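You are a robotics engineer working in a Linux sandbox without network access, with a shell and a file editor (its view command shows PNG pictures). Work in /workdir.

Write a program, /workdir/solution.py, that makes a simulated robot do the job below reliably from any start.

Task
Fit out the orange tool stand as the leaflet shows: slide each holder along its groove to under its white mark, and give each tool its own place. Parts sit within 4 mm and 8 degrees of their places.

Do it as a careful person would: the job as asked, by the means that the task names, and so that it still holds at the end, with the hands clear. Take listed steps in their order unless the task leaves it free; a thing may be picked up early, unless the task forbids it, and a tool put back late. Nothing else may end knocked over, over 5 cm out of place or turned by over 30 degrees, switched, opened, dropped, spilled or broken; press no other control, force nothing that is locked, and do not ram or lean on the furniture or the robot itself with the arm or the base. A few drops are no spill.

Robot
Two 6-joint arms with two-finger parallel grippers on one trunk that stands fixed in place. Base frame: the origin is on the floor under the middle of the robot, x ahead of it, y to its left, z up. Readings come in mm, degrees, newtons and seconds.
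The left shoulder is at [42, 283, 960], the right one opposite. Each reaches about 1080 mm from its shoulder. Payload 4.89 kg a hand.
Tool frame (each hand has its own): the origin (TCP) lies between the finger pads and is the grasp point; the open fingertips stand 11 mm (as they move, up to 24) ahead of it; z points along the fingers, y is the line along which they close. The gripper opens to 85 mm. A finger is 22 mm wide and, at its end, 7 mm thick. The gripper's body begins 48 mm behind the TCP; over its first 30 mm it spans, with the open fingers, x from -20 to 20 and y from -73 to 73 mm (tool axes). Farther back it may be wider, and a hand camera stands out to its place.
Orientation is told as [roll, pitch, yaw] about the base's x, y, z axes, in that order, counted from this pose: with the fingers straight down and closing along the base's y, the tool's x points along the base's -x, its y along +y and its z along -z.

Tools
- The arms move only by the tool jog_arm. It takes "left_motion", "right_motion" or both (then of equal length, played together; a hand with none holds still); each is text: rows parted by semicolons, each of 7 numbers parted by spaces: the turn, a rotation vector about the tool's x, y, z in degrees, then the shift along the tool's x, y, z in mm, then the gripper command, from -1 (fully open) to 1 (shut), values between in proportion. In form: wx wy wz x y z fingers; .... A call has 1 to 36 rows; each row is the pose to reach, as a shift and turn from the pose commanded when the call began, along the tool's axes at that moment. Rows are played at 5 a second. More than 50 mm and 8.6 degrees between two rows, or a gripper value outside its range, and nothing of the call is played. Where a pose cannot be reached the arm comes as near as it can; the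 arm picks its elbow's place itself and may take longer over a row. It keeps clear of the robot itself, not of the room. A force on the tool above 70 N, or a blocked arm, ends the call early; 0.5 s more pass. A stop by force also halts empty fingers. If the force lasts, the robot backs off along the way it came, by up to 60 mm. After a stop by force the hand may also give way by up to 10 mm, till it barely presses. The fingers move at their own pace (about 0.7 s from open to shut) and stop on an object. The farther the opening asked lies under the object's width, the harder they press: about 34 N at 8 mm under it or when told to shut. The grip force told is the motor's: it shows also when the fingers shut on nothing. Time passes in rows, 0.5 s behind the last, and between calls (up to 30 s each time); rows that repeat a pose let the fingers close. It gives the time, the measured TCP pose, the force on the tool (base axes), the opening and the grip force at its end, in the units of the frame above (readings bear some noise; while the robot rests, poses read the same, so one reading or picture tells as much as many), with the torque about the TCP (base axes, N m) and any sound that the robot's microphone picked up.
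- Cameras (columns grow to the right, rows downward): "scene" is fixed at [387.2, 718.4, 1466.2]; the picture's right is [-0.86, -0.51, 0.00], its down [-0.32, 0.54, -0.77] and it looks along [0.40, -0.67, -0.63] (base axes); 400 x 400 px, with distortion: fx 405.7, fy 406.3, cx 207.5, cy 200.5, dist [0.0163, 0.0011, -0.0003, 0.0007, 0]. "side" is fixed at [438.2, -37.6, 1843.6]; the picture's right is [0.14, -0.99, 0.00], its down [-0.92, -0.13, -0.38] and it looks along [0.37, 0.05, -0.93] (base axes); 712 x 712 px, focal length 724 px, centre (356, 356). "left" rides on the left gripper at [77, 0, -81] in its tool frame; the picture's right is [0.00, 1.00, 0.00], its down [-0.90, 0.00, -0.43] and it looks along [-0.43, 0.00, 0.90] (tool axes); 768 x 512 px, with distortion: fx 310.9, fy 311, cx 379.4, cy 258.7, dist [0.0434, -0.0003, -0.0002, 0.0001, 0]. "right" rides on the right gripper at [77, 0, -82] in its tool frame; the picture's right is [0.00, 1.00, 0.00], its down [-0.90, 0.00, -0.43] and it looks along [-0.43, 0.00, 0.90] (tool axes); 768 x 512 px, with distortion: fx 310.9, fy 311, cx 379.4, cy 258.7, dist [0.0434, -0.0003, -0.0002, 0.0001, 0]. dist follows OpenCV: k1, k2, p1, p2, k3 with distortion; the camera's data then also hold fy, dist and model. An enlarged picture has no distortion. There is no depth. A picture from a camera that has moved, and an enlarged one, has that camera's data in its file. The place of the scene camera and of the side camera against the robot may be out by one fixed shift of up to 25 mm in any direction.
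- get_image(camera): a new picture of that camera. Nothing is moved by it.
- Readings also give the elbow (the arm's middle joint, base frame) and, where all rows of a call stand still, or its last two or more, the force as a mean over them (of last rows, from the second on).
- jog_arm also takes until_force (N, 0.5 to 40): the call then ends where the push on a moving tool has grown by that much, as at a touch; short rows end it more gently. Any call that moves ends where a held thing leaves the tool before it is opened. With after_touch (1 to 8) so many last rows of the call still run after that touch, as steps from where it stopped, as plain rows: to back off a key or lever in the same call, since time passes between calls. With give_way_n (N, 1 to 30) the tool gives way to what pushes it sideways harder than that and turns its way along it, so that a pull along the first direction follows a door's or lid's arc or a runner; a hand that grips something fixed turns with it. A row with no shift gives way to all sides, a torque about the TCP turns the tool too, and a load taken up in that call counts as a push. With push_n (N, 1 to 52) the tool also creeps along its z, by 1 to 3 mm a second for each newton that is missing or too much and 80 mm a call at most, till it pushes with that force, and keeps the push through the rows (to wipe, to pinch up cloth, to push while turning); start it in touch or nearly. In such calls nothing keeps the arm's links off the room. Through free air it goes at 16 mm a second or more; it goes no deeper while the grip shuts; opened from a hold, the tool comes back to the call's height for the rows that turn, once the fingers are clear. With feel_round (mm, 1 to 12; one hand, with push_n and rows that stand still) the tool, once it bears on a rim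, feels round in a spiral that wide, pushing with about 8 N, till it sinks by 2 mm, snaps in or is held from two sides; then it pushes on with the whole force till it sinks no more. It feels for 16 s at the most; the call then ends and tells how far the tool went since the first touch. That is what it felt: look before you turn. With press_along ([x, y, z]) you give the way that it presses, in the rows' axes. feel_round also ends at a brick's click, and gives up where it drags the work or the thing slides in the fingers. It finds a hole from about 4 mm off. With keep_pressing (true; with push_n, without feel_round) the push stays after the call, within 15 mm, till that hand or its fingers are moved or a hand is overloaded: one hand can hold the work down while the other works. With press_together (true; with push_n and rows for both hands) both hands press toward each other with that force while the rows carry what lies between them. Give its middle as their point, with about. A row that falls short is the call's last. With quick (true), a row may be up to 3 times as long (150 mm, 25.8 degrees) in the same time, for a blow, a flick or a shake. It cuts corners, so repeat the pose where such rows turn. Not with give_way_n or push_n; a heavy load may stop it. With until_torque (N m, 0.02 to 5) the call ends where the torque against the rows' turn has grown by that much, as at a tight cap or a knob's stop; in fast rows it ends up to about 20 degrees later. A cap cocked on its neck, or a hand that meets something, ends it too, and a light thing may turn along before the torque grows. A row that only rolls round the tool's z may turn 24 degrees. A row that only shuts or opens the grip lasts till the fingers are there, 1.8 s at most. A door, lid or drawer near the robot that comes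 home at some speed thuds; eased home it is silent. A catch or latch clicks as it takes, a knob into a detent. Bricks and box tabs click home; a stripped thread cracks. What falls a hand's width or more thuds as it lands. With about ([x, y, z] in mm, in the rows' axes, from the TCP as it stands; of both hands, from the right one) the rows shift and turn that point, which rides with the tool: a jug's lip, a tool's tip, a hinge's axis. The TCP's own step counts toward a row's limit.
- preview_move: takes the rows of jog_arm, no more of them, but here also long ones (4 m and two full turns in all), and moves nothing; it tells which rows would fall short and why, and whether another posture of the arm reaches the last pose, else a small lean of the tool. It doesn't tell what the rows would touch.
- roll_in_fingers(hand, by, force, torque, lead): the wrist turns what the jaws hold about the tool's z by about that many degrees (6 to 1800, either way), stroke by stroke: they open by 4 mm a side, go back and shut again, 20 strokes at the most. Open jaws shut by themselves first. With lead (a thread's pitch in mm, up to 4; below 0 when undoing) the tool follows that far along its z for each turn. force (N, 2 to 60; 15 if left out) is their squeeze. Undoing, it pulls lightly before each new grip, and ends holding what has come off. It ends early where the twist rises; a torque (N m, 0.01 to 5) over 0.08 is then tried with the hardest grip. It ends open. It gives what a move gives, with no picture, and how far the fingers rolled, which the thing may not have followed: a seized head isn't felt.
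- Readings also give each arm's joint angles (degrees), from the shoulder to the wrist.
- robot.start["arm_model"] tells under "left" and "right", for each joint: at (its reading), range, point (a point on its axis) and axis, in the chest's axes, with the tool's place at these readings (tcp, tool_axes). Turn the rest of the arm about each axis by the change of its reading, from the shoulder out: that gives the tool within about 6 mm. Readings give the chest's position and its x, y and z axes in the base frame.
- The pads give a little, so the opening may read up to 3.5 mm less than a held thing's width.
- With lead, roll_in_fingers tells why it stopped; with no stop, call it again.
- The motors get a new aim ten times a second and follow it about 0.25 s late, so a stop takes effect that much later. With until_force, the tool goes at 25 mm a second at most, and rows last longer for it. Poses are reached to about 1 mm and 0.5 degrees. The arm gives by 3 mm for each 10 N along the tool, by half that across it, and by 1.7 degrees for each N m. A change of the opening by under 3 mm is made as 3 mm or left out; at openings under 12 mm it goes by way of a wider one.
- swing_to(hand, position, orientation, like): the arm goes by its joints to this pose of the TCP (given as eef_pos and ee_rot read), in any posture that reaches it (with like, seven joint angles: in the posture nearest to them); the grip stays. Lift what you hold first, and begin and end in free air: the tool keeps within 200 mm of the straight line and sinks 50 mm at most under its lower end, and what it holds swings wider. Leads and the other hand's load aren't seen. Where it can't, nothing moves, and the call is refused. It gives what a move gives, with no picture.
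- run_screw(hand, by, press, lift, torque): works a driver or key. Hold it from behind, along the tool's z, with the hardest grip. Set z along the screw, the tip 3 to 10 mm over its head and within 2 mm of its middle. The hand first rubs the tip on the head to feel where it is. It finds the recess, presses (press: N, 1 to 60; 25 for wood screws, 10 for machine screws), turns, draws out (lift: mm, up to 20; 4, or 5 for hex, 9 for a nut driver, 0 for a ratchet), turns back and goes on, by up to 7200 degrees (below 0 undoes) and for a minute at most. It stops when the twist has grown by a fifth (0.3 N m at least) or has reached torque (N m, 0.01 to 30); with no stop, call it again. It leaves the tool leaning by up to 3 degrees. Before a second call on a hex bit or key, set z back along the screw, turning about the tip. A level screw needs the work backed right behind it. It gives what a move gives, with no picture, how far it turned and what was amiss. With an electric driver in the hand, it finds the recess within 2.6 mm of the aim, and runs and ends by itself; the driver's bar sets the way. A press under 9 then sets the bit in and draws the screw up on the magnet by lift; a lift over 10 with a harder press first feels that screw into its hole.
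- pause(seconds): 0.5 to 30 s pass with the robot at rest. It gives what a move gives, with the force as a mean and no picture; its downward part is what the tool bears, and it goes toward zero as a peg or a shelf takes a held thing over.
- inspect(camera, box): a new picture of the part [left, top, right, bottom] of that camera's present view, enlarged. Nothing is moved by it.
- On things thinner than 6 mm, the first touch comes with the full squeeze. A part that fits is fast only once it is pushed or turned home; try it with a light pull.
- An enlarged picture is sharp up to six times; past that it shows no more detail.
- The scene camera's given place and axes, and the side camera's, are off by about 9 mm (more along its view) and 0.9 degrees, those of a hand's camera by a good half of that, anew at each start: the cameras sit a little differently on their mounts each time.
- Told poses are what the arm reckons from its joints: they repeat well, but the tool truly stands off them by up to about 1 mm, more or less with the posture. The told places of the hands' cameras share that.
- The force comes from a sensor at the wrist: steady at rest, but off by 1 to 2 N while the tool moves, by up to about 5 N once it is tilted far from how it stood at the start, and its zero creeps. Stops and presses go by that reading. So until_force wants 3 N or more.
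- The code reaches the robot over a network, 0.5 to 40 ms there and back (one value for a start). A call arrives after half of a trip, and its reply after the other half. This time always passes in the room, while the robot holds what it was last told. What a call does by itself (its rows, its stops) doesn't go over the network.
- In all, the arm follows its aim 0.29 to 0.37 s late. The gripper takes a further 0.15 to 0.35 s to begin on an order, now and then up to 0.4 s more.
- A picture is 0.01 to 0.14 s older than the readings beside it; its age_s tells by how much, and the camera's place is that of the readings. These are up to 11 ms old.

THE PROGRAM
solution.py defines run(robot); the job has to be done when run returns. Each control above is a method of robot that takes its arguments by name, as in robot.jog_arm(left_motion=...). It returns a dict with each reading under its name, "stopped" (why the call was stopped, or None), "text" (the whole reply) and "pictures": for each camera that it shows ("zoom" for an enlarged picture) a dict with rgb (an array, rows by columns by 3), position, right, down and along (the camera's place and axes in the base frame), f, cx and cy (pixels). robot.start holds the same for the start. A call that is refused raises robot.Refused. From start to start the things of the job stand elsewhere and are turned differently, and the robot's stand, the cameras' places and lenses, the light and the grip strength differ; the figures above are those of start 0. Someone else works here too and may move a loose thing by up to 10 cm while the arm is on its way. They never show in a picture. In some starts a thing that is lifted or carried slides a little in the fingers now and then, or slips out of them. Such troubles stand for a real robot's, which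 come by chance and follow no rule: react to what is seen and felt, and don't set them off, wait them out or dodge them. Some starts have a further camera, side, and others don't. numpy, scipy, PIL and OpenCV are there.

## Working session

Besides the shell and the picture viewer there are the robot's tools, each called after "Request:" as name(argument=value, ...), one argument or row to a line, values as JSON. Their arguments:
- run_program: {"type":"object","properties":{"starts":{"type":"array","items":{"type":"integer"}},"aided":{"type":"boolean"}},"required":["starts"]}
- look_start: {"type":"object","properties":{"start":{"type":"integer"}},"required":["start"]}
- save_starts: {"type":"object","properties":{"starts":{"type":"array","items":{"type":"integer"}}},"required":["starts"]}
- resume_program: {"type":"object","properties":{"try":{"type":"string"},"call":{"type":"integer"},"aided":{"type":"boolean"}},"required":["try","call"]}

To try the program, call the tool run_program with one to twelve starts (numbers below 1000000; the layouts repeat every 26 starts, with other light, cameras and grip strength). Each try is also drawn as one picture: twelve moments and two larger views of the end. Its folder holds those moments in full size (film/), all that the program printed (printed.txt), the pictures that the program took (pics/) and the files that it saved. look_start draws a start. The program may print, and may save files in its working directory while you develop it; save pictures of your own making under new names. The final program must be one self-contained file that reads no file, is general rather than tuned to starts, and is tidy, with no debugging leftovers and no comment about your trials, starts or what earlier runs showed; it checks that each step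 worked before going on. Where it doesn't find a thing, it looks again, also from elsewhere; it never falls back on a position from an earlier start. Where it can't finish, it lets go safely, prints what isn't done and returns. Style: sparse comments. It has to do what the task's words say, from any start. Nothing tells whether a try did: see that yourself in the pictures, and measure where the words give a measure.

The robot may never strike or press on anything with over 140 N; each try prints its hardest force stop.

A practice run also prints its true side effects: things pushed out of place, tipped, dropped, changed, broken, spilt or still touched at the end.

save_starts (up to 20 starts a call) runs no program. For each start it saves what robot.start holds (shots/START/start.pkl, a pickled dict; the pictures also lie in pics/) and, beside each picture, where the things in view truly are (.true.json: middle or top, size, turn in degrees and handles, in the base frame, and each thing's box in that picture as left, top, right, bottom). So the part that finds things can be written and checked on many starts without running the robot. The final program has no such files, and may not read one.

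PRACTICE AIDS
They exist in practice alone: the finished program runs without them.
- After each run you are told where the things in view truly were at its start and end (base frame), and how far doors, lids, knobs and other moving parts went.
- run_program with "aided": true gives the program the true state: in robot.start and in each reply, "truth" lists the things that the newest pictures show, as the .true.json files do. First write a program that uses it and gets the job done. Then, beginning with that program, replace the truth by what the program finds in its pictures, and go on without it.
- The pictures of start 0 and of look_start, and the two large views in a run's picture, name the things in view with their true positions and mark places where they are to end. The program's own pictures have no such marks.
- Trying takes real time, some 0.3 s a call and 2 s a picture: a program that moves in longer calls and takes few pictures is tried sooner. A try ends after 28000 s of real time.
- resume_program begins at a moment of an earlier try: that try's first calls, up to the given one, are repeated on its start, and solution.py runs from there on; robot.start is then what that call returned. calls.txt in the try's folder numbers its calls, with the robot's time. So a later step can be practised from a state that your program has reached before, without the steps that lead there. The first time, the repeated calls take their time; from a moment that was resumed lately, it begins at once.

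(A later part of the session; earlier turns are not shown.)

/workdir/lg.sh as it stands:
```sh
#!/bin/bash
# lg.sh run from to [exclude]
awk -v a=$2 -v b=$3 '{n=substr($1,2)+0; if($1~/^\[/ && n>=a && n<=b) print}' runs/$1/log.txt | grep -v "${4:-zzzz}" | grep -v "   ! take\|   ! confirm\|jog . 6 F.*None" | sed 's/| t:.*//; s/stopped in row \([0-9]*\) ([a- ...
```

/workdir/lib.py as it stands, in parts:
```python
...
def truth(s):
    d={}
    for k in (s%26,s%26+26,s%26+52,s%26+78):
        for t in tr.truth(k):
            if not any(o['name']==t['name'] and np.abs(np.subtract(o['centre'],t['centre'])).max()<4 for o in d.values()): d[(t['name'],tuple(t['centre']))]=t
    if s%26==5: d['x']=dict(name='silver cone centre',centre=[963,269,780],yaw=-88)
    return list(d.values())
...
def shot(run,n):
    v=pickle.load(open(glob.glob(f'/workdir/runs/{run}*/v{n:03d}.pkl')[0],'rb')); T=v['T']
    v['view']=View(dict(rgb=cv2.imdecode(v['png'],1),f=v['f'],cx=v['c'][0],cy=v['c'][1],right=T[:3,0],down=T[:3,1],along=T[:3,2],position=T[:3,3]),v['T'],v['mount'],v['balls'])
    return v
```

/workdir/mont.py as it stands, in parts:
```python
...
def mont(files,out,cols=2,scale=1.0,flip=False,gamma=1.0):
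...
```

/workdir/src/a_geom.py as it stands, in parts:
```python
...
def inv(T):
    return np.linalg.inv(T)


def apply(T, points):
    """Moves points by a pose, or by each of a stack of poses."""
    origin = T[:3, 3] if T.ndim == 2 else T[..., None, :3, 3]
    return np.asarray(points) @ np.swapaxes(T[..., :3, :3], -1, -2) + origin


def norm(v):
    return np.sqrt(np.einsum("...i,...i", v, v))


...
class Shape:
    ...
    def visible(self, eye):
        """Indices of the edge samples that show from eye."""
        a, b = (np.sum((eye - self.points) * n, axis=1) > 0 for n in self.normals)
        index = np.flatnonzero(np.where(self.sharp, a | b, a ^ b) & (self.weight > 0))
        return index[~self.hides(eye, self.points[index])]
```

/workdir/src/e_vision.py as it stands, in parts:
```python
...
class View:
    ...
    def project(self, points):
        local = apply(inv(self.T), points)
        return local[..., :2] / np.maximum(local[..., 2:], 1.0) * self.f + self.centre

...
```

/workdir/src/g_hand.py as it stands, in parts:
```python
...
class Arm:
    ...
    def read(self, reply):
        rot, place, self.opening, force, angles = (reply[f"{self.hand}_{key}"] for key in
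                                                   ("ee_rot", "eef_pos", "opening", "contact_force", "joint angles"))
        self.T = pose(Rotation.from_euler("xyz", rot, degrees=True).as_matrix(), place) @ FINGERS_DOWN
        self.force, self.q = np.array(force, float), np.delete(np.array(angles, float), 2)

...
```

```bash
cd /workdir; cat src/a_geom.py; cat t28.py
```

```text
"""Fits out the slatwall tool stand in the order of its leaflet. Lengths in mm, angles in degrees."""
import contextlib
import copy
import functools
import itertools

import cv2
import numpy as np
from scipy.optimize import least_squares
from scipy.sparse.csgraph import dijkstra
from scipy.spatial import ConvexHull
from scipy.spatial.distance import cdist
from scipy.spatial.transform import Rotation

HANDS = ("left", "right")
EX, EY, EZ = np.eye(3)


# ---------------------------------------------------------------- frames

def pose(R=None, p=(0, 0, 0)):
    T = np.eye(4)
    if R is not None:
        T[:3, :3] = R
    T[:3, 3] = p
    return T


def shift(x, y=None, z=None):
    return pose(None, x if y is None else (x, y, z))


def turn(axis, degrees):
    return pose(cv2.Rodrigues(np.radians(degrees) * np.asarray(axis, float))[0])


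def twist(v):
    """Pose from a rotation vector in radians and a shift."""
    return pose(cv2.Rodrigues(np.array(v[:3], float))[0], v[3:])


def twists(v):
    """Poses from rows of a rotation vector in degrees and a shift."""
    T = np.tile(np.eye(4), (len(v), 1, 1))
    T[:, :3, :3], T[:, :3, 3] = Rotation.from_rotvec(v[:, :3], degrees=True).as_matrix(), v[:, 3:]
    return T


def rotvec(R):
    return Rotation.from_matrix(R[:3, :3]).as_rotvec()


def inv(T):
    return np.linalg.inv(T)


def apply(T, points):
    """Moves points by a pose, or by each of a stack of poses."""
    origin = T[:3, 3] if T.ndim == 2 else T[..., None, :3, 3]
    return np.asarray(points) @ np.swapaxes(T[..., :3, :3], -1, -2) + origin


def norm(v):
    return np.sqrt(np.einsum("...i,...i", v, v))


def unit(v):
    return np.asarray(v, float) / np.maximum(norm(v), 1e-9)[..., None]


def angle(a, b):
    return np.degrees(np.arccos(np.clip(unit(a) @ unit(b), -1, 1)))


def apart(A, B):
    """Distance and angle between two poses."""
    cos = (np.sum(A[:3, :3] * B[:3, :3]) - 1) / 2
    return norm(A[:3, 3] - B[:3, 3]), np.degrees(np.arccos(np.clip(cos, -1, 1)))


def blend(A, B, n):
    """n poses on the straight way from A (left out) to B."""
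    w = rotvec(A[:3, :3].T @ B[:3, :3])
    return [pose(A[:3, :3] @ cv2.Rodrigues(w * s)[0], A[:3, 3] + s * (B[:3, 3] - A[:3, 3]))
            for s in np.arange(1, n + 1) / n]


def swing(a, b):
    """The least turn that takes direction a to direction b."""
    axis = np.cross(a, b)
    if norm(axis) < 1e-9:
        axis = np.cross(a, EX if abs(a[0]) < 0.9 else EY)
    return turn(unit(axis), angle(a, b))


# ---------------------------------------------------------------- shapes

class Solid:
    """A convex body with its faces, its edges and a bounding box or cylinder."""

    def __init__(self, points, frame=np.eye(4), round_=False):
        local = np.asarray(points, float)
        self.corners = apply(frame, local)
        hull = ConvexHull(self.corners)
        faces = hull.equations
        self.planes = np.unique(faces.round(3), axis=0)
        self.edges = []
        for i, (triangle, others) in enumerate(zip(hull.simplices, hull.neighbors)):
            for k, j in enumerate(others):
                if j > i and faces[i, :3] @ faces[j, :3] < 0.9999:
                    self.edges.append((*np.delete(triangle, k), faces[i, :3], faces[j, :3]))
        low, high = local.min(0), local.max(0)
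        self.frame, self.half, self.round = frame @ shift((low + high) / 2), (high - low) / 2, round_
        if round_:
            self.half[:2] = self.half[:2].max()


def box(x, y, z, frame=np.eye(4)):
    return Solid(list(itertools.product(x, y, z)), frame)


def ring(radius, z, sides=24):
    a = np.arange(sides) * 2 * np.pi / sides
    return np.c_[radius * np.cos(a), radius * np.sin(a), np.full(sides, float(z))]


def lathe(*profile, sides=24, frame=np.eye(4)):
    return Solid(np.vstack([ring(r, z, sides) for r, z in profile]), frame, True)


def outline(x, y, z, radius):
    """A level rectangle with rounded corners."""
    points = []
    for k, (i, j) in enumerate([(1, 1), (0, 1), (0, 0), (1, 0)]):
        a = np.radians(90 * k + np.linspace(0, 90, 5))
        middle = np.array([x[i] - radius * (2 * i - 1), y[j] - radius * (2 * j - 1), z])
        points.append(middle + radius * np.c_[np.cos(a), np.sin(a), 0 * a])
    return np.vstack(points)


class Shape:
    """Convex solids and closed lines on their faces, sampled along the edges. Plain solids show no edges;
    the lines of an orange shape run clockwise round its orange."""

    def __init__(self, solids, lines=(), spacing=3.0, plain=(), orange=False):
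        self.solids, self.orange = list(solids) + list(plain), orange
        corners, edges = [], []
        for solid in solids:
            edges += [(a + len(corners), b + len(corners), m, n) for a, b, m, n in solid.edges]
            corners += list(solid.corners)
        for points, normal in lines:
            k = len(corners)
            edges += [(k + i, k + (i + 1) % len(points), normal, normal) for i in range(len(points) - (len(points) == 2))]
            corners += list(points)
        self.corners = np.array(corners, float)
        self.extent = np.vstack([s.corners for s in self.solids])
        self.low, self.high = self.extent.min(0), self.extent.max(0)
        self.middle = (self.low + self.high) / 2
        self.radius = norm(self.extent - self.middle).max()
        if not edges:
            return
        a, b, m, n = (np.array(column) for column in zip(*edges))
        length = norm(self.corners[b] - self.corners[a])
        count = np.ceil(length / spacing).astype(int)
        edge = np.repeat(np.arange(len(a)), count)
        self.share = np.concatenate([(np.arange(c) + 0.5) / c for c in count])[:, None]
        self.ends = a[edge], b[edge]
        self.points = self.corners[a[edge]] * (1 - self.share) + self.corners[b[edge]] * self.share
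        self.along = unit(self.corners[b] - self.corners[a])[edge]
        self.normals = m[edge].astype(float), n[edge].astype(float)
        bend = np.sum(m * n, axis=1)[edge]
        self.sharp = (bend < 0.8) | (bend > 0.99999)
        self.weight = (length / count)[edge] / spacing
        m, n = self.normals
        self.weight[self.contains(self.points + 0.2 * m - 0.1 * n) | self.contains(self.points + 0.2 * n - 0.1 * m)] = 0

    def contains(self, points):
        return np.any([np.all(points @ s.planes[:, :3].T + s.planes[:, 3] < 0, axis=-1) for s in self.solids], axis=0)

    def distance(self, points):
        """Signed distance from the solids' bounds."""
        least = np.inf
        for solid in self.solids:
            local = np.abs((points - solid.frame[:3, 3]) @ solid.frame[:3, :3])
            if solid.round:
                local[..., 0] = local[..., 1] = np.hypot(local[..., 0], local[..., 1])
            out = (local - solid.half)[..., int(solid.round):]
            least = np.minimum(least, norm(np.maximum(out, 0)) + np.minimum(out.max(axis=-1), 0))
        return least

    def balls(self):
        """Rows of x, y, z and radius that fill the solids."""
        rows = []
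        for solid in self.solids:
            r = np.clip(solid.half.min(), 3.5, 13)
            span = np.maximum(solid.half - 0.8 * r, 0) * (solid.half > 1.05 * r)
            grid = np.array(list(itertools.product(*(np.linspace(-s, s, int(np.ceil(1.3 * s / r)) + 1) for s in span))))
            if solid.round:
                grid[:, :2] *= np.minimum(span[0] / np.maximum(norm(grid[:, :2]), 1e-6), 1)[:, None]
            rows.append(np.c_[apply(solid.frame, grid), np.full(len(grid), r)])
        return np.vstack(rows)

    def hides(self, eye, points, slack=0.4):
        """Which points lie behind or inside this shape, seen from eye (all in its own frame)."""
        hidden = np.zeros(len(points), bool)
        rays = points - eye
        reach = np.clip(rays @ (self.middle - eye) / np.sum(rays * rays, axis=1), 0, 1)
        near = np.flatnonzero(norm(eye + reach[:, None] * rays - self.middle) < self.radius)
        for solid in self.solids if len(near) else ():
            start = solid.planes[:, :3] @ eye + solid.planes[:, 3] + slack
            rate = rays[near] @ solid.planes[:, :3].T
            rate[np.abs(rate) < 1e-9] = 1e-9
            t = -start / rate
            enter = np.where(rate < 0, t, 0).max(axis=1)
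            leave = np.where(rate > 0, t, 1).min(axis=1)
            hidden[near] |= np.maximum(enter, 0) < np.minimum(leave, 1)
        return hidden

    def visible(self, eye):
        """Indices of the edge samples that show from eye."""
        a, b = (np.sum((eye - self.points) * n, axis=1) > 0 for n in self.normals)
        index = np.flatnonzero(np.where(self.sharp, a | b, a ^ b) & (self.weight > 0))
        return index[~self.hides(eye, self.points[index])]
exec(open('/workdir/lib.py').read())
run,name=sys.argv[1:3]; ims=[]
for i in map(int,sys.argv[3:]):
    s=shot(run,i); v=s['view']; n=shot(run,i+1); sh=SHAPES['peg' if 'peg' in name else name]
    hold=n['hold'] if n['load']==name and s['load']==name else None
    T=s['T']@hold if hold is not None else s['parts'][name][0]
    ims.append(support(v,sh,T,size=380))
    if s['load']==name: ims.append(support(v,sh,s['T']@s['hold'],size=380))
mont([cv2.copyMakeBorder(i,0,380-i.shape[0],0,380-i.shape[1],0) for i in ims],'/tmp/m.png',4)
```

```bash
cd /workdir; cat lib.py; ./lg.sh 033_start17 50 135 "   find"
```

```text
import glob,json,sys,time,os
for _f in sorted(glob.glob('/workdir/src/[a-k]_*.py')): exec(compile(open(_f).read(),_f,'exec'))
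from mont import mont
MODELS=models(); SHAPES={k:m.shape for k,m in MODELS.items()}
np.set_printoptions(precision=2,suppress=True,linewidth=200)
def picture(f):
    j=json.load(open(f[:-4]+'.json')); j['rgb']=cv2.imread(f)[...,::-1]; return j
def overlay(view,shape,T,others=(),crop=True,size=500,flip=True):
    im=(255*(view.rgb[...,::-1]/255.)**0.7).astype(np.uint8).copy()
    i=shape.visible(apply(inv(T),view.T[:3,3])); P=apply(T,shape.points[i]); P=P[view.shows(P,others)]
    px=view.project(P)
    lo=np.maximum(px.min(0)-15,0).astype(int) if crop and len(px) else np.zeros(2,int); hi=np.minimum(px.max(0)+15,view.size).astype(int) if crop and len(px) else view.size
    s=size/max(hi-lo); im=cv2.resize(im[lo[1]:hi[1],lo[0]:hi[0]],None,fx=s,fy=s,interpolation=cv2.INTER_CUBIC)
    for p in (px-lo+0.5)*s-0.5: cv2.circle(im,(int(p[0]*16),int(p[1]*16)),14,(0,255,0),-1,cv2.LINE_AA,4)
    return im[::-1,::-1].copy() if flip else im
def six(T): return np.r_[np.degrees(rotvec(T)),T[:3,3]]
import pickle,tr
def survey(run):
    d=pickle.load(open(glob.glob(f'/workdir/runs/{run}/survey.pkl')[0],'rb')); M=d['mounts']; V=[]
    for v in d['views']:
        T=v['told']; V.append(View(dict(rgb=cv2.imdecode(v['png'],1),f=v['f'],cx=v['c'][0],cy=v['c'][1],right=T[:3,0],down=T[:3,1],along=T[:3,2],position=T[:3,3]),T@inv(CAMERA),M[v['hand']],v['balls']))
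    return V,M,d['board']
def truth(s):
    d={}
    for k in (s%26,s%26+26,s%26+52,s%26+78):
        for t in tr.truth(k):
            if not any(o['name']==t['name'] and np.abs(np.subtract(o['centre'],t['centre'])).max()<4 for o in d.values()): d[(t['name'],tuple(t['centre']))]=t
    if s%26==5: d['x']=dict(name='silver cone centre',centre=[963,269,780],yaw=-88)
    return list(d.values())
def true_stand(s):
    t=[t for t in truth(s) if 'disc' in t['name']][0]; c=t['centre']; return shift(c[0],c[1],740)@turn(EZ,t['yaw']+90)@shift(95,365,0)
STARTS=range(26)
NAMES={'beech tool rack':'beech rack','walnut centre rack':'walnut rack','slatwall peg':'peg','black slatwall pocket':'pocket','red bradawl':'red tool','green scriber':'green tool','blue file':'blue tool','silver cone centre':'silver centre','black cup centre':'black centre','gold ring centre':'gold centre','small sanding disc':'disc','yellow tape roll':'tape','small cork block':'cork block'}
def true_poses(s,dz=0):
    out=[]
    for t in truth(s):
        n=NAMES.get(t['name'])
        if not n: continue
        R=turn(EZ,t['yaw']+90)
        if n=='peg': R=R@turn(EY,-5.4)
        if 'tool' in n: R=R@turn(EY,-90)@turn(EZ,90)
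        if n=='cork block': R=R@turn(EZ,-90)@turn(EX,90)@turn(EZ,90)
        if n=='disc': R=R@turn(EY,-90)
        out.append((n,shift(np.array(t['centre'])+[0,0,dz])@R@shift(-SHAPES[n].middle)))
    return out
def support(view,shape,T,others=(),size=300,flip=True):
    im=(255*(view.rgb[...,::-1]/255.)**0.7).astype(np.uint8).copy()
    m=Match(view,shape,T,others,1.25)
    if len(m.index)<2: return np.zeros((size,size,3),np.uint8)
    c=m.pull(apply(T,m.points),0.5)[2]; px=m.pixels
    lo=np.maximum(px.min(0)-15,0).astype(int); hi=np.minimum(px.max(0)+15,view.size).astype(int)
    s=size/max(hi-lo); im=cv2.resize(im[lo[1]:hi[1],lo[0]:hi[0]],None,fx=s,fy=s,interpolation=cv2.INTER_CUBIC)
    for p,k in zip((px-lo+0.5)*s-0.5,c): cv2.circle(im,(int(p[0]*16),int(p[1]*16)),20,(0,int(255*min(1,1.5*k)),int(255*min(1,2-2*k))),-1,cv2.LINE_AA,4)
    if flip: im=im[::-1,::-1].copy()
    cv2.putText(im,f'{m.weight@c/m.weight.sum():.2f} {m.weight.sum():.0f}',(3,14),0,0.5,(255,255,0),1)
    return im
def topview(bodies,B,balls=None,scale=0.62,label=''):
    W,H=int(1100*scale),int(560*scale); im=np.full((H,W,3),255,np.uint8)
    px=lambda P: np.int32(np.c_[(600-P[:,1])*scale,(260-P[:,0])*scale])
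    for b in bodies:
        for so in b.shape.solids:
            P=apply(inv(B)@b.T,so.corners); cv2.polylines(im,[cv2.convexHull(px(P))],True,(0,0,200) if isinstance(b,Part) else (90,90,90),1,cv2.LINE_AA)
        if isinstance(b,Part): cv2.putText(im,b.name[:3],tuple(map(int,px(apply(inv(B)@b.T,b.shape.middle)[None])[0])),0,0.35,(200,0,0),1)
    if balls is not None:
        P=apply(inv(B),balls[:,:3])
        for p,r in zip(px(P),balls[:,3]): cv2.circle(im,tuple(map(int,p)),int(r*scale),(0,160,0),1)
    cv2.putText(im,label,(3,14),0,0.5,(0,0,0),1)
    return im
def shot(run,n):
    v=pickle.load(open(glob.glob(f'/workdir/runs/{run}*/v{n:03d}.pkl')[0],'rb')); T=v['T']
    v['view']=View(dict(rgb=cv2.imdecode(v['png'],1),f=v['f'],cx=v['c'][0],cy=v['c'][1],right=T[:3,0],down=T[:3,1],along=T[:3,2],position=T[:3,3]),v['T'],v['mount'],v['balls'])
    return v
[50 look 17 r
[50 confirm pocket [0.05 0.36 0.73 -0.51 0.14 -0.85] 0.74
[57 grasped right 62.0 [0.5 0.9 -1.6]
[57 held 62.0 [0.5 0.9 -1.6]
[57 bring
[58 jog r None F [0. -0.9 -0.3] op 51.2 stop 13: the held thing left the tool; the comm 
[58 ! arrived the pocket left the fingers
[58 ! bring the pocket left the fingers
[58 ! do the pocket left the fingers
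[58 DO pocket
[58 seek pocket
[60 look 18 r
[62 look 19 r
[62 found pocket [775.79 -352. 771.43] [19.87 99. -92.05 -124.05 -182.06 17.94]
[62 take pocket right cost 6.9 w 51.5 z [0.4 0.61 -0.68] x [-0.57 0.75 0.34]
[64 look 20 r
[64 confirm pocket [1.71 4.58 -3.2 -1.36 -0.67 -1.99] 0.46
[71 ! grasp the fingers missed the pocket
[71 ! do the fingers missed the pocket
[71 DO pocket
[71 take pocket right cost 7.1 w 51.5 z [0.4 0.59 -0.71] x [-0.5 0.78 0.37]
[73 look 21 r
[73 confirm pocket [1.71 -2.09 -2.32 5.22 -3.04 2.38] 0.37
[80 ! grasp the fingers missed the pocket
[80 ! do the fingers missed the pocket
[80 DO pocket
[80 take pocket right cost 7.2 w 51.5 z [0.48 0.34 -0.81] x [0.39 -0.91 -0.16]
[83 look 22 r
[83 ! do the pocket has moved
[83 DO pocket
[83 take inner peg right cost 6.5 w 34 z [0.37 0.05 -0.93] x [-0.9 -0.25 -0.37]
[85 look 23 r
[85 ! do the pocket has moved
[85 DO pocket
[85 take inner peg right cost 10.4 w 34 z [0.12 -0.21 -0.97] x [-0.38 0.89 -0.24]
[87 look 24 r
[87 ! do the inner peg has moved
[87 DO pocket
[87 take pocket right cost 1.6 w 62.0 z [-0.07 0.26 -0.96] x [0.23 -0.93 -0.27]
[91 look 25 r
[91 ! do the pocket has moved
[91 DO pocket
[91 take pocket right cost 4.4 w 51.5 z [0.24 0.12 -0.96] x [-0.89 -0.36 -0.27]
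[93 look 26 r
[93 confirm pocket [-0.08 0.18 -0.76 1.75 3.68 -0.44] 0.30
[97 jog r 6 F [1. -0.5 0.5] op 66.0 stop 9
[98 ! grasp the fingers missed the pocket
[98 ! do the fingers missed the pocket
[98 DO pocket
[98 take pocket right cost 2.5 w 62.0 z [-0. 0.17 -0.99] x [-0.26 0.95 0.17]
[100 look 27 r
[100 ! do the pocket has moved
[100 DO pocket
[100 take pocket right cost 4.0 w 51.5 z [0.21 0.14 -0.97] x [0.86 0.45 0.24]
[102 look 28 r
[102 confirm pocket [-1.12 -0.14 3.8 -1.98 -0.07 -0.01] 0.34
[109 ! grasp the fingers missed the pocket
[109 ! do the fingers missed the pocket
[109 DO walnut rack
[109 take silver centre left cost 0.5 w 24.0 z [-0. -0. -1.] x [0.84 0.54 -0. ]
[112 look 29 l
[112 confirm silver centre [0.03 0.16 0.15 -0.76 0.18 -0.04] 0.75
[118 ! arrived the silver centre left the fingers
[118 ! grasp the silver centre left the fingers
[118 ! do the silver centre left the fingers
[118 DO walnut rack
[118 seek silver centre
[120 look 30 l
[122 look 31 l
[122 found silver centre [774.34 423.46 770.8 ] [0. 0.01 20.11 -104.82 574.14 -9.28]
[122 take walnut rack left cost 1.5 w 44.0 z [0.27 -0.42 -0.87] x [-0.47 0.73 -0.5 ]
[124 look 32 l
[124 confirm walnut rack [0.05 -0.02 -0.14 -0.07 0.3 -0.58] 0.76
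[131 grasped left 44.0 [0.2 0.6 -0.5]
[131 held 44.0 [0.2 0.6 -0.5]
[131 bring
[132 at z [-0.04 -0.5 -0.86] x [-0.03 0.86 -0.5 ]
[133 look 33 l
[133 hold [-0.04 3.99 -0.28 -2.07 -0.1 0.84] 2 0.58 best 0.77/133
[133 board [-1.27 0.34 -0.51] 0.55/139
[135 look 34 l
[135 hold [0.34 -0. -0.01 -0.12 0.08 0.17] 2 0.78 best 0.78/133
[135 board [-1.11 0.1 -0.32] 0.51/92
```

```bash
cd /workdir; cat > t40.py <<'EOF'
exec(open('/workdir/lib.py').read())
# t40.py run x y z half n...  : crops round a base-frame point, with all modelled parts overlaid
run=sys.argv[1]; P=np.array(list(map(float,sys.argv[2:5]))); half=float(sys.argv[5]); ims=[]
for i in map(int,sys.argv[6:]):
    s=shot(run,i); v=s['view']; c=v.project(P[None])[0]; r=half*v.f/norm(P-v.T[:3,3])
    lo=np.maximum(c-r,0).astype(int); hi=np.minimum(c+r,v.size).astype(int)
    if (hi-lo).min()<10: continue
    k=380/max(hi-lo); im=(255*(v.rgb[...,::-1]/255.)**0.7).astype(np.uint8); im=cv2.resize(im[lo[1]:hi[1],lo[0]:hi[0]],None,fx=k,fy=k,interpolation=cv2.INTER_CUBIC)
    if not os.environ.get('BARE'):
      n=shot(run,i+1)
      for name,(T,_) in n['parts'].items():
        if T is None or name==n['load']: continue
        sh=SHAPES['peg' if 'peg' in name else name]; j=sh.visible(apply(inv(T),v.T[:3,3]))
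        for p in (v.project(apply(T,sh.points[j]))-lo+0.5)*k-0.5:
            if np.abs(p).max()<1000: cv2.circle(im,(int(p[0]*16),int(p[1]*16)),12,(0,255,0),-1,cv2.LINE_AA,4)
    im=im[::-1,::-1].copy(); cv2.putText(im,str(i),(3,14),0,0.5,(255,255,0),1)
    ims.append(cv2.copyMakeBorder(im,0,380-im.shape[0],0,380-im.shape[1],0))
mont(ims,'/tmp/m.png',4)
EOF
python3 t40.py 033_start17 790 -340 760 90 18 19 20 21 22 25 26 28
```

```text
(no output)
```

View /tmp/m.png

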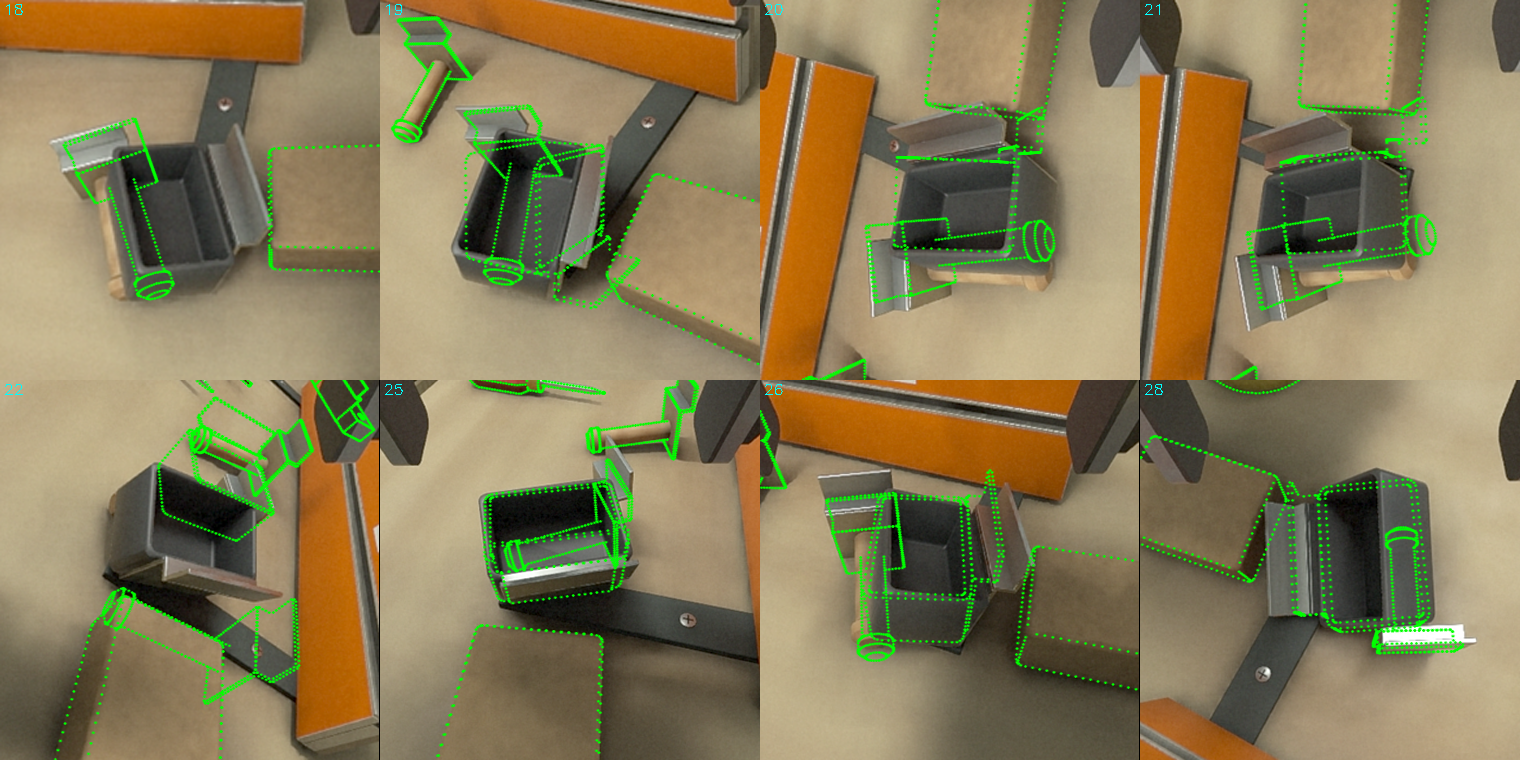

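```bash
cd /workdir; grep -A15 survey runs/033_start23/log.txt | cut -c1-100; ./lg.sh 033_start23 0 30 | grep -i "find" | tr '\n' ';' | cut -c1-1500; echo; ./lg.sh 033_start23 195 240; python3 - <<'EOF'
exec(open('/workdir/lib.py').read())
for s in range(26):
    for t in truth(s):
        if 'centre' in t['name'] and 'rack' not in t['name'] and (t['centre'][2]<770 or t['centre'][2]>780.5): print(s,t['name'],t['centre'])
EOF
```

```text
[46 t147 c52] survey [ -0.    -0.    -0.06 928.69  48.68 739.16] [ 0.23 -0.25 -0.01 -3.89  4.36  1.5
     red tool [816.48  73.23 749.66]
     green tool [768.3  193.51 750.64]
     blue tool [787.7  142.6  750.81]
     tape [ 730.35 -278.72  751.36]
     disc [ 832.87 -316.79  794.12]
     gold centre [962.14 333.6  777.36]
     walnut rack [719.4  358.14 765.75]
     pocket [ 768.38 -120.28  764.85]
     beech rack [812.16 448.11 765.58]
     cork block [ 910.24 -271.33  752.68]
     black centre [955.9  234.6  771.62]
     silver centre None
     inner peg [819.92   3.64 762.1 ]
     outer peg [709.69   9.78 763.19]
[46 t147 c52] DO pocket

[195 grasped left 25.0 [-1. -0.5 -0.8]
[195 held 25.0 [-1. -0.5 -0.8]
[195 bring
[196 at z [0.52 -0. -0.85] x [-0.85 0. -0.52]
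[197 look 47 l
[197 hold [-0.11 -0.05 -0.33 1.44 -0.12 -1.96] 2 0.85 best 0.85/113
[197 board [-0.67 0.46 0.99] 0.74/824
[197 holder walnut rack -0.4 1 0.72 best 0.72/219
[200 jog l 3 F [-0.3 0.3 -1. ] op 25.0 None 
[201 jog l 5 F [-0.3 0.1 -0.7] op 25.0 None 
[202 jog l 3 F [-0.3 0.2 1.3] op 25.0 stop 7
[202 let_go gold centre [-27.84 -2.4 79.47]
[206 look 48 l
[206 board [-0.86 0.41 1.19] 0.75/721
[206 holder walnut rack -0.4 1 0.79 best 0.79/193
[206 check gold centre [0.38 0.03 0.31] [0.49 0.73] 0.87/87
[206 DO black centre
[206 ! do the black centre is out of reach
[206 DO black centre
[207 look 49 l
[207 board [-0.84 0.43 1.24] 0.73/722
[207 holder walnut rack -0.4 1 0.79 best 0.79/193
[207 check walnut rack [-0. -0.4 -0. ] [0.4 0. ] 0.79/193
[207 ! do the black centre is out of reach
[207 DO silver centre
[207 seek silver centre
[209 look 50 l
[209 find silver centre 0.58
[211 look 51 l
[211 find silver centre 0.47
[211 found silver centre [698.89 257.25 748.52] [1.39 -93.34 -34.7 -192.83 193.64 10.38]
[211 take silver centre left cost 6.1 w 24.0 z [0.22 -0.21 -0.95] x [0.9 -0.32 0.28]
[214 look 52 l
[214 find silver centre 0.32
[214 confirm silver centre [-2. 2.58 0.85 -2.03 -0.82 1.42] 0.64
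[221 grasped left 21.8 [-0.5 -0.4 -0.7]
[221 held 21.8 [-0.5 -0.4 -0.7]
[221 bring
[223 at z [0.97 0. -0.24] x [-0.24 0. -0.97]
[224 look 53 l
[224 hold [-0.21 -2.04 1.59 3. -0.73 -3.71] 38 0.59 best 0.61/88
[224 board [-0.9 0.38 0.85] 0.74/535
[224 holder walnut rack -0.3 1 0.87 best 0.87/193
[227 jog l 3 F [-0.4 0.5 -0.8] op 21.8 None 
[228 jog l 5 F [-1. 0.6 -0.1] op 21.8 None 
[229 jog l 3 F [-0.4 0.7 1.3] op 21.8 stop 7
[229 let_go silver centre [-27.95 74.13 78.98]
[233 look 54 l
[233 board [-1.11 0.48 1.03] 0.71/811
[233 holder walnut rack -0.3 1 0.88 best 0.88/136
[233 check silver centre [0.11 0.68 0.23] [0.73 0.52] 0.47/77
[233 DO beech rack
[233 take beech rack left cost 1.9 w 44.0 z [0. -0.26 -0.97] x [0.01 -0.97 0.26]
[235 look 55 l
[235 find beech rack 0.88
[235 confirm beech rack [-0.25 -0. -0.06 0.1 -0. 0.24] 0.91
1 gold ring centre [925.0, 200.0, 782.0]
10 gold ring centre [779.0, 145.0, 782.0]
16 silver cone centre [795.0, 243.0, 785.0]
23 silver cone centre [745.0, 218.0, 752.0]
23 black cup centre [699.0, 258.0, 751.0]
```

```bash
cd /workdir; grep -n "look" runs/033_start23/log.txt | sed -n 1,60p | awk '{print $1,$5,$6}' | tr '\n' ' '; python3 t40.py 033_start23 725 235 750 75 5 6 7 8 9 10 11 12 13 14 15 16 17 18 19 20
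```

```text
1:[2 1 l 2:[4 2 r 3:[7 3 l 4:[10 4 r 5:[12 5 r 6:[14 6 r 7:[16 7 r 8:[19 8 l 9:[21 9 l 10:[23 10 l 11:[27 11 l 12:[29 12 l 13:[32 13 l 14:[35 14 r 29:[38 15 l 30:[42 16 r 31:[46 17 r 54:[50 18 r 60:[58 19 r 63:[61 20 r 70:[68 21 r 78:[77 22 r 82:[79 23 r 87:[83 24 r 91:[84 25 r 96:[89 26 r 102:[92 27 r 112:[101 28 r 117:[103 29 r 119:[105 30 r 123:[108 31 r 131:[118 32 r 136:[123 33 r 141:[128 34 r 146:[133 35 r 151:[138 36 r 156:[143 37 r 164:[152 38 r 170:[156 39 l 178:[165 40 l 182:[167 41 l 187:[171 42 l 191:[172 43 l 196:[177 44 l 204:[186 45 l 210:[188 46 l 218:[197 47 l 226:[206 48 l 233:[207 49 l 240:[209 50 l 242:[211 51 l 246:[214 52 l 254:[224 53 l 262:[233 54 l 268:[235 55 l 281:[245 56 l 283:[247 57 l 287:[250 58 l 300:[259 59 l 302:[261 60 l 
```

View /tmp/m.png

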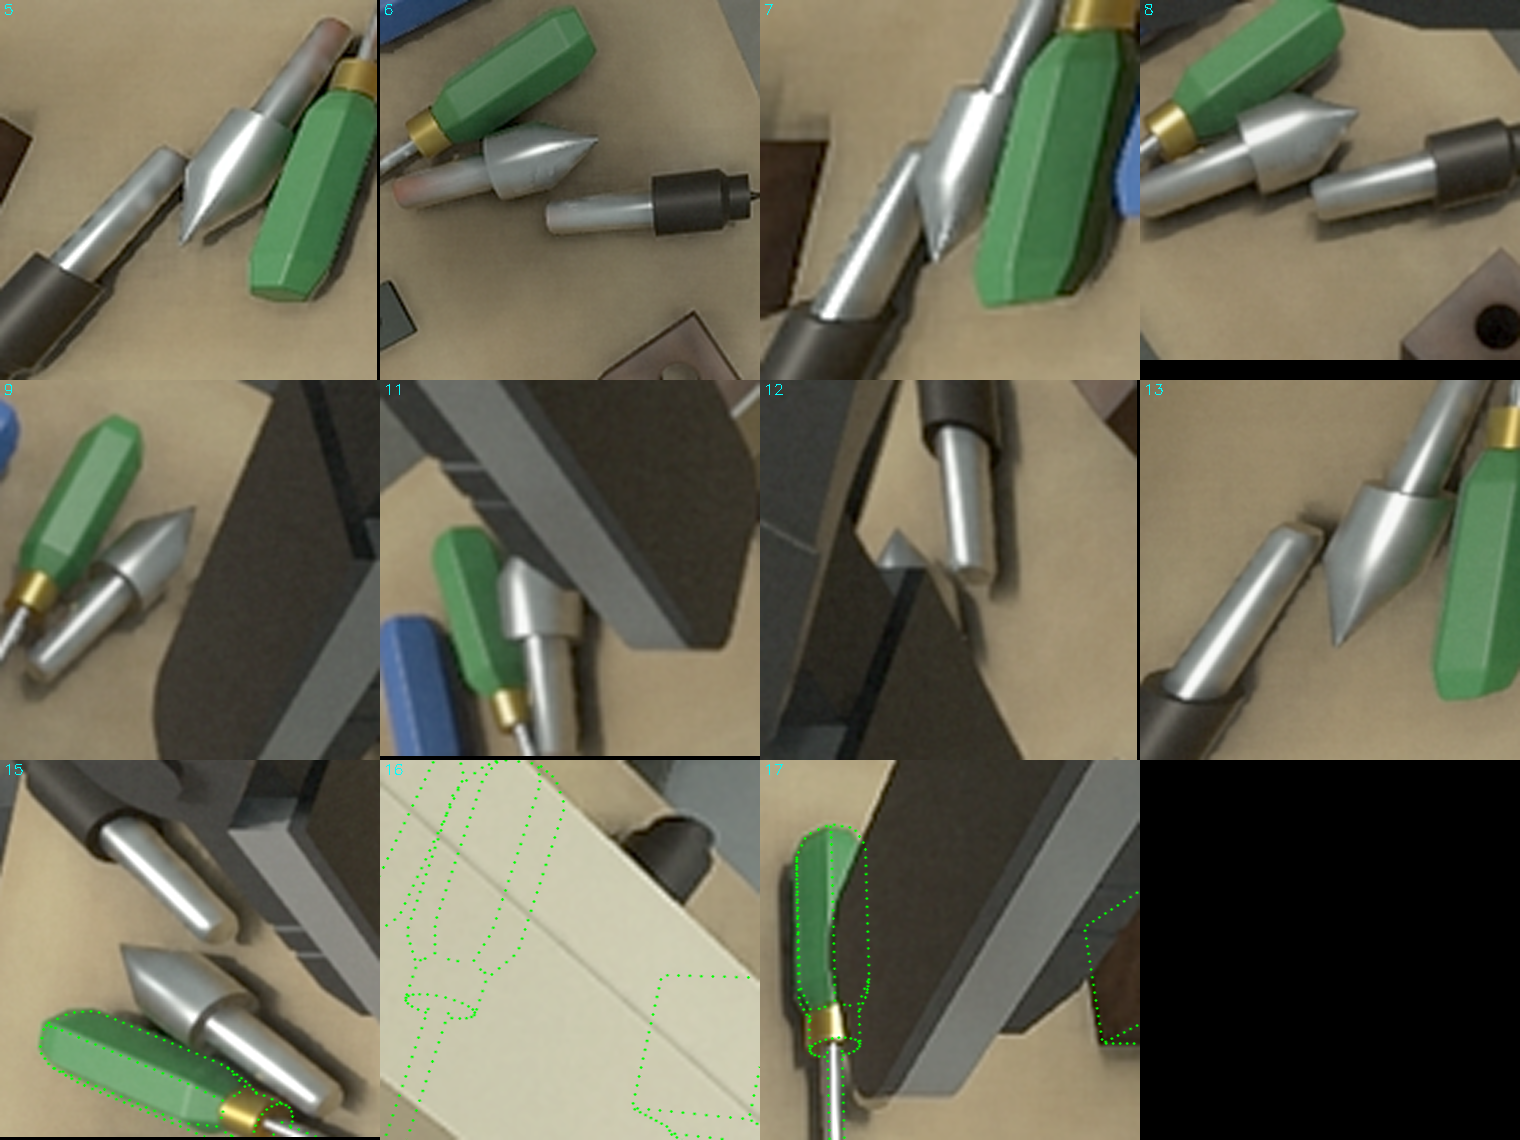

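```bash
cd /workdir; for d in runs/01[4-9]_* runs/02[2-5]_* runs/03[23]_*; do x=$(grep "left the fingers\|not in the fingers" $d/log.txt 2>/dev/null | grep -v "! do \|! take\|! arrived" | sed 's/.*! //; s/ left the fingers//; s/ the / /' | tr '\n' ';'); echo "$(basename $d): $x"; done; du -sh runs; df -h . | tail -1
```

```text
014_start0: 
014_start2: 
014_start3: 
014_start4: 
014_start6: set_down tape;bring outer peg;
014_start8: 
015_start0: bring pocket;bring tape;
015_start2: 
015_start3: 
015_start4: 
016_start4: 
017_start1: 
017_start5: 
017_start9: 
018_start13: 
018_start17: 
018_start21: 
018_start25: 
018_start5: 
019_start25: 
022_start13: 
022_start25: 
023_start13: 
023_start18: 
023_start25: 
024_start13: 
025_start20: 
025_start25: 
025_start9: 
032_start10: 
032_start11: 
032_start12: 
032_start6: set_down tape;set_down tape;grasp outer peg;grasp outer peg;bring tape;
032_start7: 
032_start8: grasp silver centre;
033_start14: 
033_start16: 
033_start17: bring pocket;grasp silver centre;
033_start19: bring cork block;grasp silver centre;grasp silver centre;
033_start21: 
033_start22: 
033_start23: grasp cork block;bring beech rack;bring beech rack;grasp beech rack;
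4.1G	runs
/dev/vda        252G  5.9G   76G   8% /
```

```bash
cd /workdir; ./lg.sh 033_start23 105 152 "board\|find\|look"; grep "check cork" runs/033_start23/log.txt; ./lg.sh 033_start22 322 356 "find\|look"
```

```text
[105 found cork block [696.39 -165.96 753.57] [104.45 -37.46 104.44 -232.07 -214.89 14.42]
[105 take cork block right cost 1.9 w 50 z [0.55 -0.45 -0.71] x [-0.55 0.45 -0.71]
[108 confirm cork block [0.04 1.01 -0.12 -0.34 -0.29 -0.35] 0.74
[115 grasped right 49.9 [0.1 -0.4 -3. ]
[115 held 49.9 [0.1 -0.4 -3. ]
[115 bring
[117 at z [0.72 -0. -0.69] x [0.69 -0. 0.72]
[118 hold [0.1 10.02 -0.6 -4.22 0.32 1.36] 2 0.73 best 0.78/90
[118 holder pocket -0.3 1 0.73 best 0.73/42
[121 jog r 3 F [0.4 0.3 -0.6] op 49.9 stop 10
[123 hold [-0.02 -0.36 0.25 0.63 -0.1 -0.32] 2 0.73 best 0.74/90
[123 holder pocket -0.4 1 0.70 best 0.70/64
[126 jog r 3 F [1.2 0.5 -0.2] op 49.9 stop 10
[128 hold [-0.59 2.15 -0.8 1.54 0.74 -1.84] 2 0.72 best 0.77/90
[128 holder pocket -0.9 1 0.90 best 0.90/62
[131 jog r 3 F [1.4 0.1 -1.1] op 49.9 stop 7
[133 hold [0.26 -2.44 0.57 -1.24 -1.05 1.4 ] 2 0.75 best 0.75/92
[133 holder pocket -0.5 1 0.76 best 0.76/68
[136 jog r 3 F [1. 1.1 -0.7] op 49.9 stop 9
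[138 hold [0.11 -0.73 0.5 -0.26 0.15 0.45] 2 0.75 best 0.75/87
[138 holder pocket -0.4 1 0.78 best 0.78/64
[141 jog r 3 F [0.4 0.4 -0.4] op 49.9 stop 7
[143 hold [0.3 -3.35 0.41 1.33 -0.09 -0.78] 2 0.73 best 0.73/92
[143 holder pocket -0.7 1 0.89 best 0.89/42
[146 jog r 3 F [0.3 0.9 -2.2] op 49.9 None 
[147 jog r 5 F [-0.2 0.3 -2.9] op 49.9 None 
[148 jog r 3 F [1. 1.3 -1.8] op 49.9 stop 7
[148 let_go cork block [-24. -124.35 50.23]
[152 holder pocket 0.2 1 0.84 best 0.84/84
[152 check cork block [-1.38 0.33 0.07] [1.42 2.44] 0.74/94
[152 DO walnut rack
[152 take walnut rack left cost 1.8 w 44.0 z [0.07 -0.49 -0.87] x [-0.13 0.86 -0.5 ]
[152 t346 c65]  check cork block [-1.38  0.33  0.07] [1.42 2.44] 0.74/94
[517 t1078 c145]  check cork block [-2.85  0.18  0.32] [2.87 2.71] 0.86/85
[322 jog l 3 F [3.9 2.2 4.1] op 21.6 stop 4
[324 hold [-0.78 -0.85 0.01 -0.18 -0.44 0.71] 38 0.53 best 0.54/125
[324 board [-0.13 -0.71 -0.31] 0.81/428
[324 holder beech rack 0.5 1 0.75 best 0.75/124
[327 jog l 3 F [2.7 2.3 2.6] op 21.6 stop 9
[329 hold [-0.17 0.44 -0.24 -0.47 -0.03 0.1 ] 38 0.53 best 0.54/123
[329 board [-0.21 -0.71 -0.43] 0.81/425
[329 holder beech rack 0.6 1 0.75 best 0.75/120
[332 jog l 3 F [3.6 1.7 4. ] op 21.6 stop 4
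[334 hold [-0.95 1.06 0.15 0.41 -0.66 -1.13] 38 0.53 best 0.54/126
[334 board [-0.17 -0.59 -0.44] 0.82/425
[334 holder beech rack 0.5 1 0.77 best 0.77/124
[337 jog l 3 F [3.1 1.8 4.8] op 21.6 stop 4
[339 hold [-1.54 -0.54 -0.25 -0.15 -0.69 0.49] 38 0.54 best 0.55/127
[339 board [0.06 -0.86 -0.28] 0.81/410
[339 holder beech rack 0.5 1 0.75 best 0.75/118
[342 jog l 3 F [2.7 1.4 3.3] op 21.6 stop 10
[344 hold [-1.35 0.85 -0.25 -0.54 -0.61 0.08] 38 0.54 best 0.54/129
[344 board [-0.21 -0.7 -0.37] 0.80/399
[344 holder beech rack 0.5 1 0.75 best 0.75/115
[347 jog l 3 F [3.3 2. 3.8] op 21.6 stop 4
[349 hold [-0. -0.1 0.01 -0.36 0.03 0.76] 38 0.54 best 0.54/123
[349 board [-0.26 -0.56 -0.09] 0.82/384
[349 holder beech rack 0.5 1 0.77 best 0.77/120
[352 jog l 3 F [3.4 1.6 4.1] op 21.6 stop 4
[353 ! do the red tool does not go in
[354 hold [-0.61 -0.26 -0.03 0.03 -0.34 0.16] 38 0.54 best 0.54/122
[354 set_down
[356 hold [-1.86 2.84 1.21 0.5 -0.44 -2.87] 38 0.54 best 0.56/127
```

```bash
cd /workdir; ./lg.sh 033_start22 308 322 "find"; ./lg.sh 033_start19 440 456 "find"; grep -h "grasped" runs/03[23]*/log.txt | awk '{print $6}' | sort -n | uniq -c | awk '{printf "%s:%s ", $2,$1}'; grep "look" runs/033_start23/log.txt | awk '$1=="[118"||$1=="[143"||$1=="[152"{print}'; python3 t28.py 033_start23 "cork block" 32 33 36 37 38
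```

```text
[309 look 63 l
[309 confirm red tool [0.06 -0.02 -0.05 -0.25 -0.14 0.42] 0.68
[316 grasped left 25.2 [0.6 -1.4 -1.1]
[316 held 25.2 [0.6 -1.4 -1.1]
[316 bring
[318 at z [0.86 -0.5 0.02] x [0.02 -0. -1. ]
[319 look 64 l
[319 hold [-0.26 -5.86 -0.41 -2.79 -1.1 7.66] 38 0.47 best 0.56/119
[319 board [-0.11 -0.69 -0.41] 0.80/336
[319 holder beech rack 0.1 1 0.74 best 0.74/74
[322 jog l 3 F [3.9 2.2 4.1] op 21.6 stop 4
[445 grasped left 24.8 [-1.2 0.7 -1. ]
[445 held 24.8 [-1.2 0.7 -1. ]
[445 bring
[447 at z [0.86 -0.5 0.02] x [0.03 -0. -1. ]
[448 look 104 l
[448 hold [-4.73 -3.88 -0.82 -0.46 -2.1 1.62] 2 0.67 best 0.72/129
[448 board [-0.01 -0.52 -0.01] 0.75/323
[448 holder beech rack -0.2 1 0.75 best 0.75/66
[451 jog l 3 F [-0.7 -1.7 -1.5] op 24.5 stop 6
[453 look 105 l
[453 hold [-2.6 -1.72 -0.24 -2.16 -1.21 3.23] 2 0.73 best 0.73/127
[453 board [-0.29 -0.42 -0.07] 0.76/364
[453 holder beech rack -0.1 1 0.74 best 0.74/82
[456 jog l 3 F [-0.4 -1.9 -1.2] op 24.5 stop 4
2.0:1 11.9:2 12.0:5 12.1:3 12.2:2 12.7:5 12.8:18 12.9:6 13.2:1 13.3:2 13.4:1 14.1:1 21.6:3 21.8:1 22.0:8 22.1:1 22.3:1 23.5:1 23.6:4 23.7:2 23.9:1 24.0:2 24.1:1 24.3:2 24.4:2 24.7:3 24.8:30 24.9:11 25.0:6 25.2:1 25.3:1 25.4:1 43.5:2 43.6:9 43.7:4 43.8:1 43.9:2 44.0:6 44.1:6 44.2:3 44.4:1 45.2:1 46.0:1 49.9:4 50.0:12 50.1:1 50.2:2 61.9:6 62.0:9 62.1:2 65.9:2 66.1:2 72.4:1 72.8:1 73.2:1 74.2:1 74.4:1 74.5:1 75.2:2 75.6:3 75.7:3 76.0:3 [118 t304 c64]    look 32 r
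[143 t333 c65]    look 37 r
[152 t346 c65]    look 38 r
```

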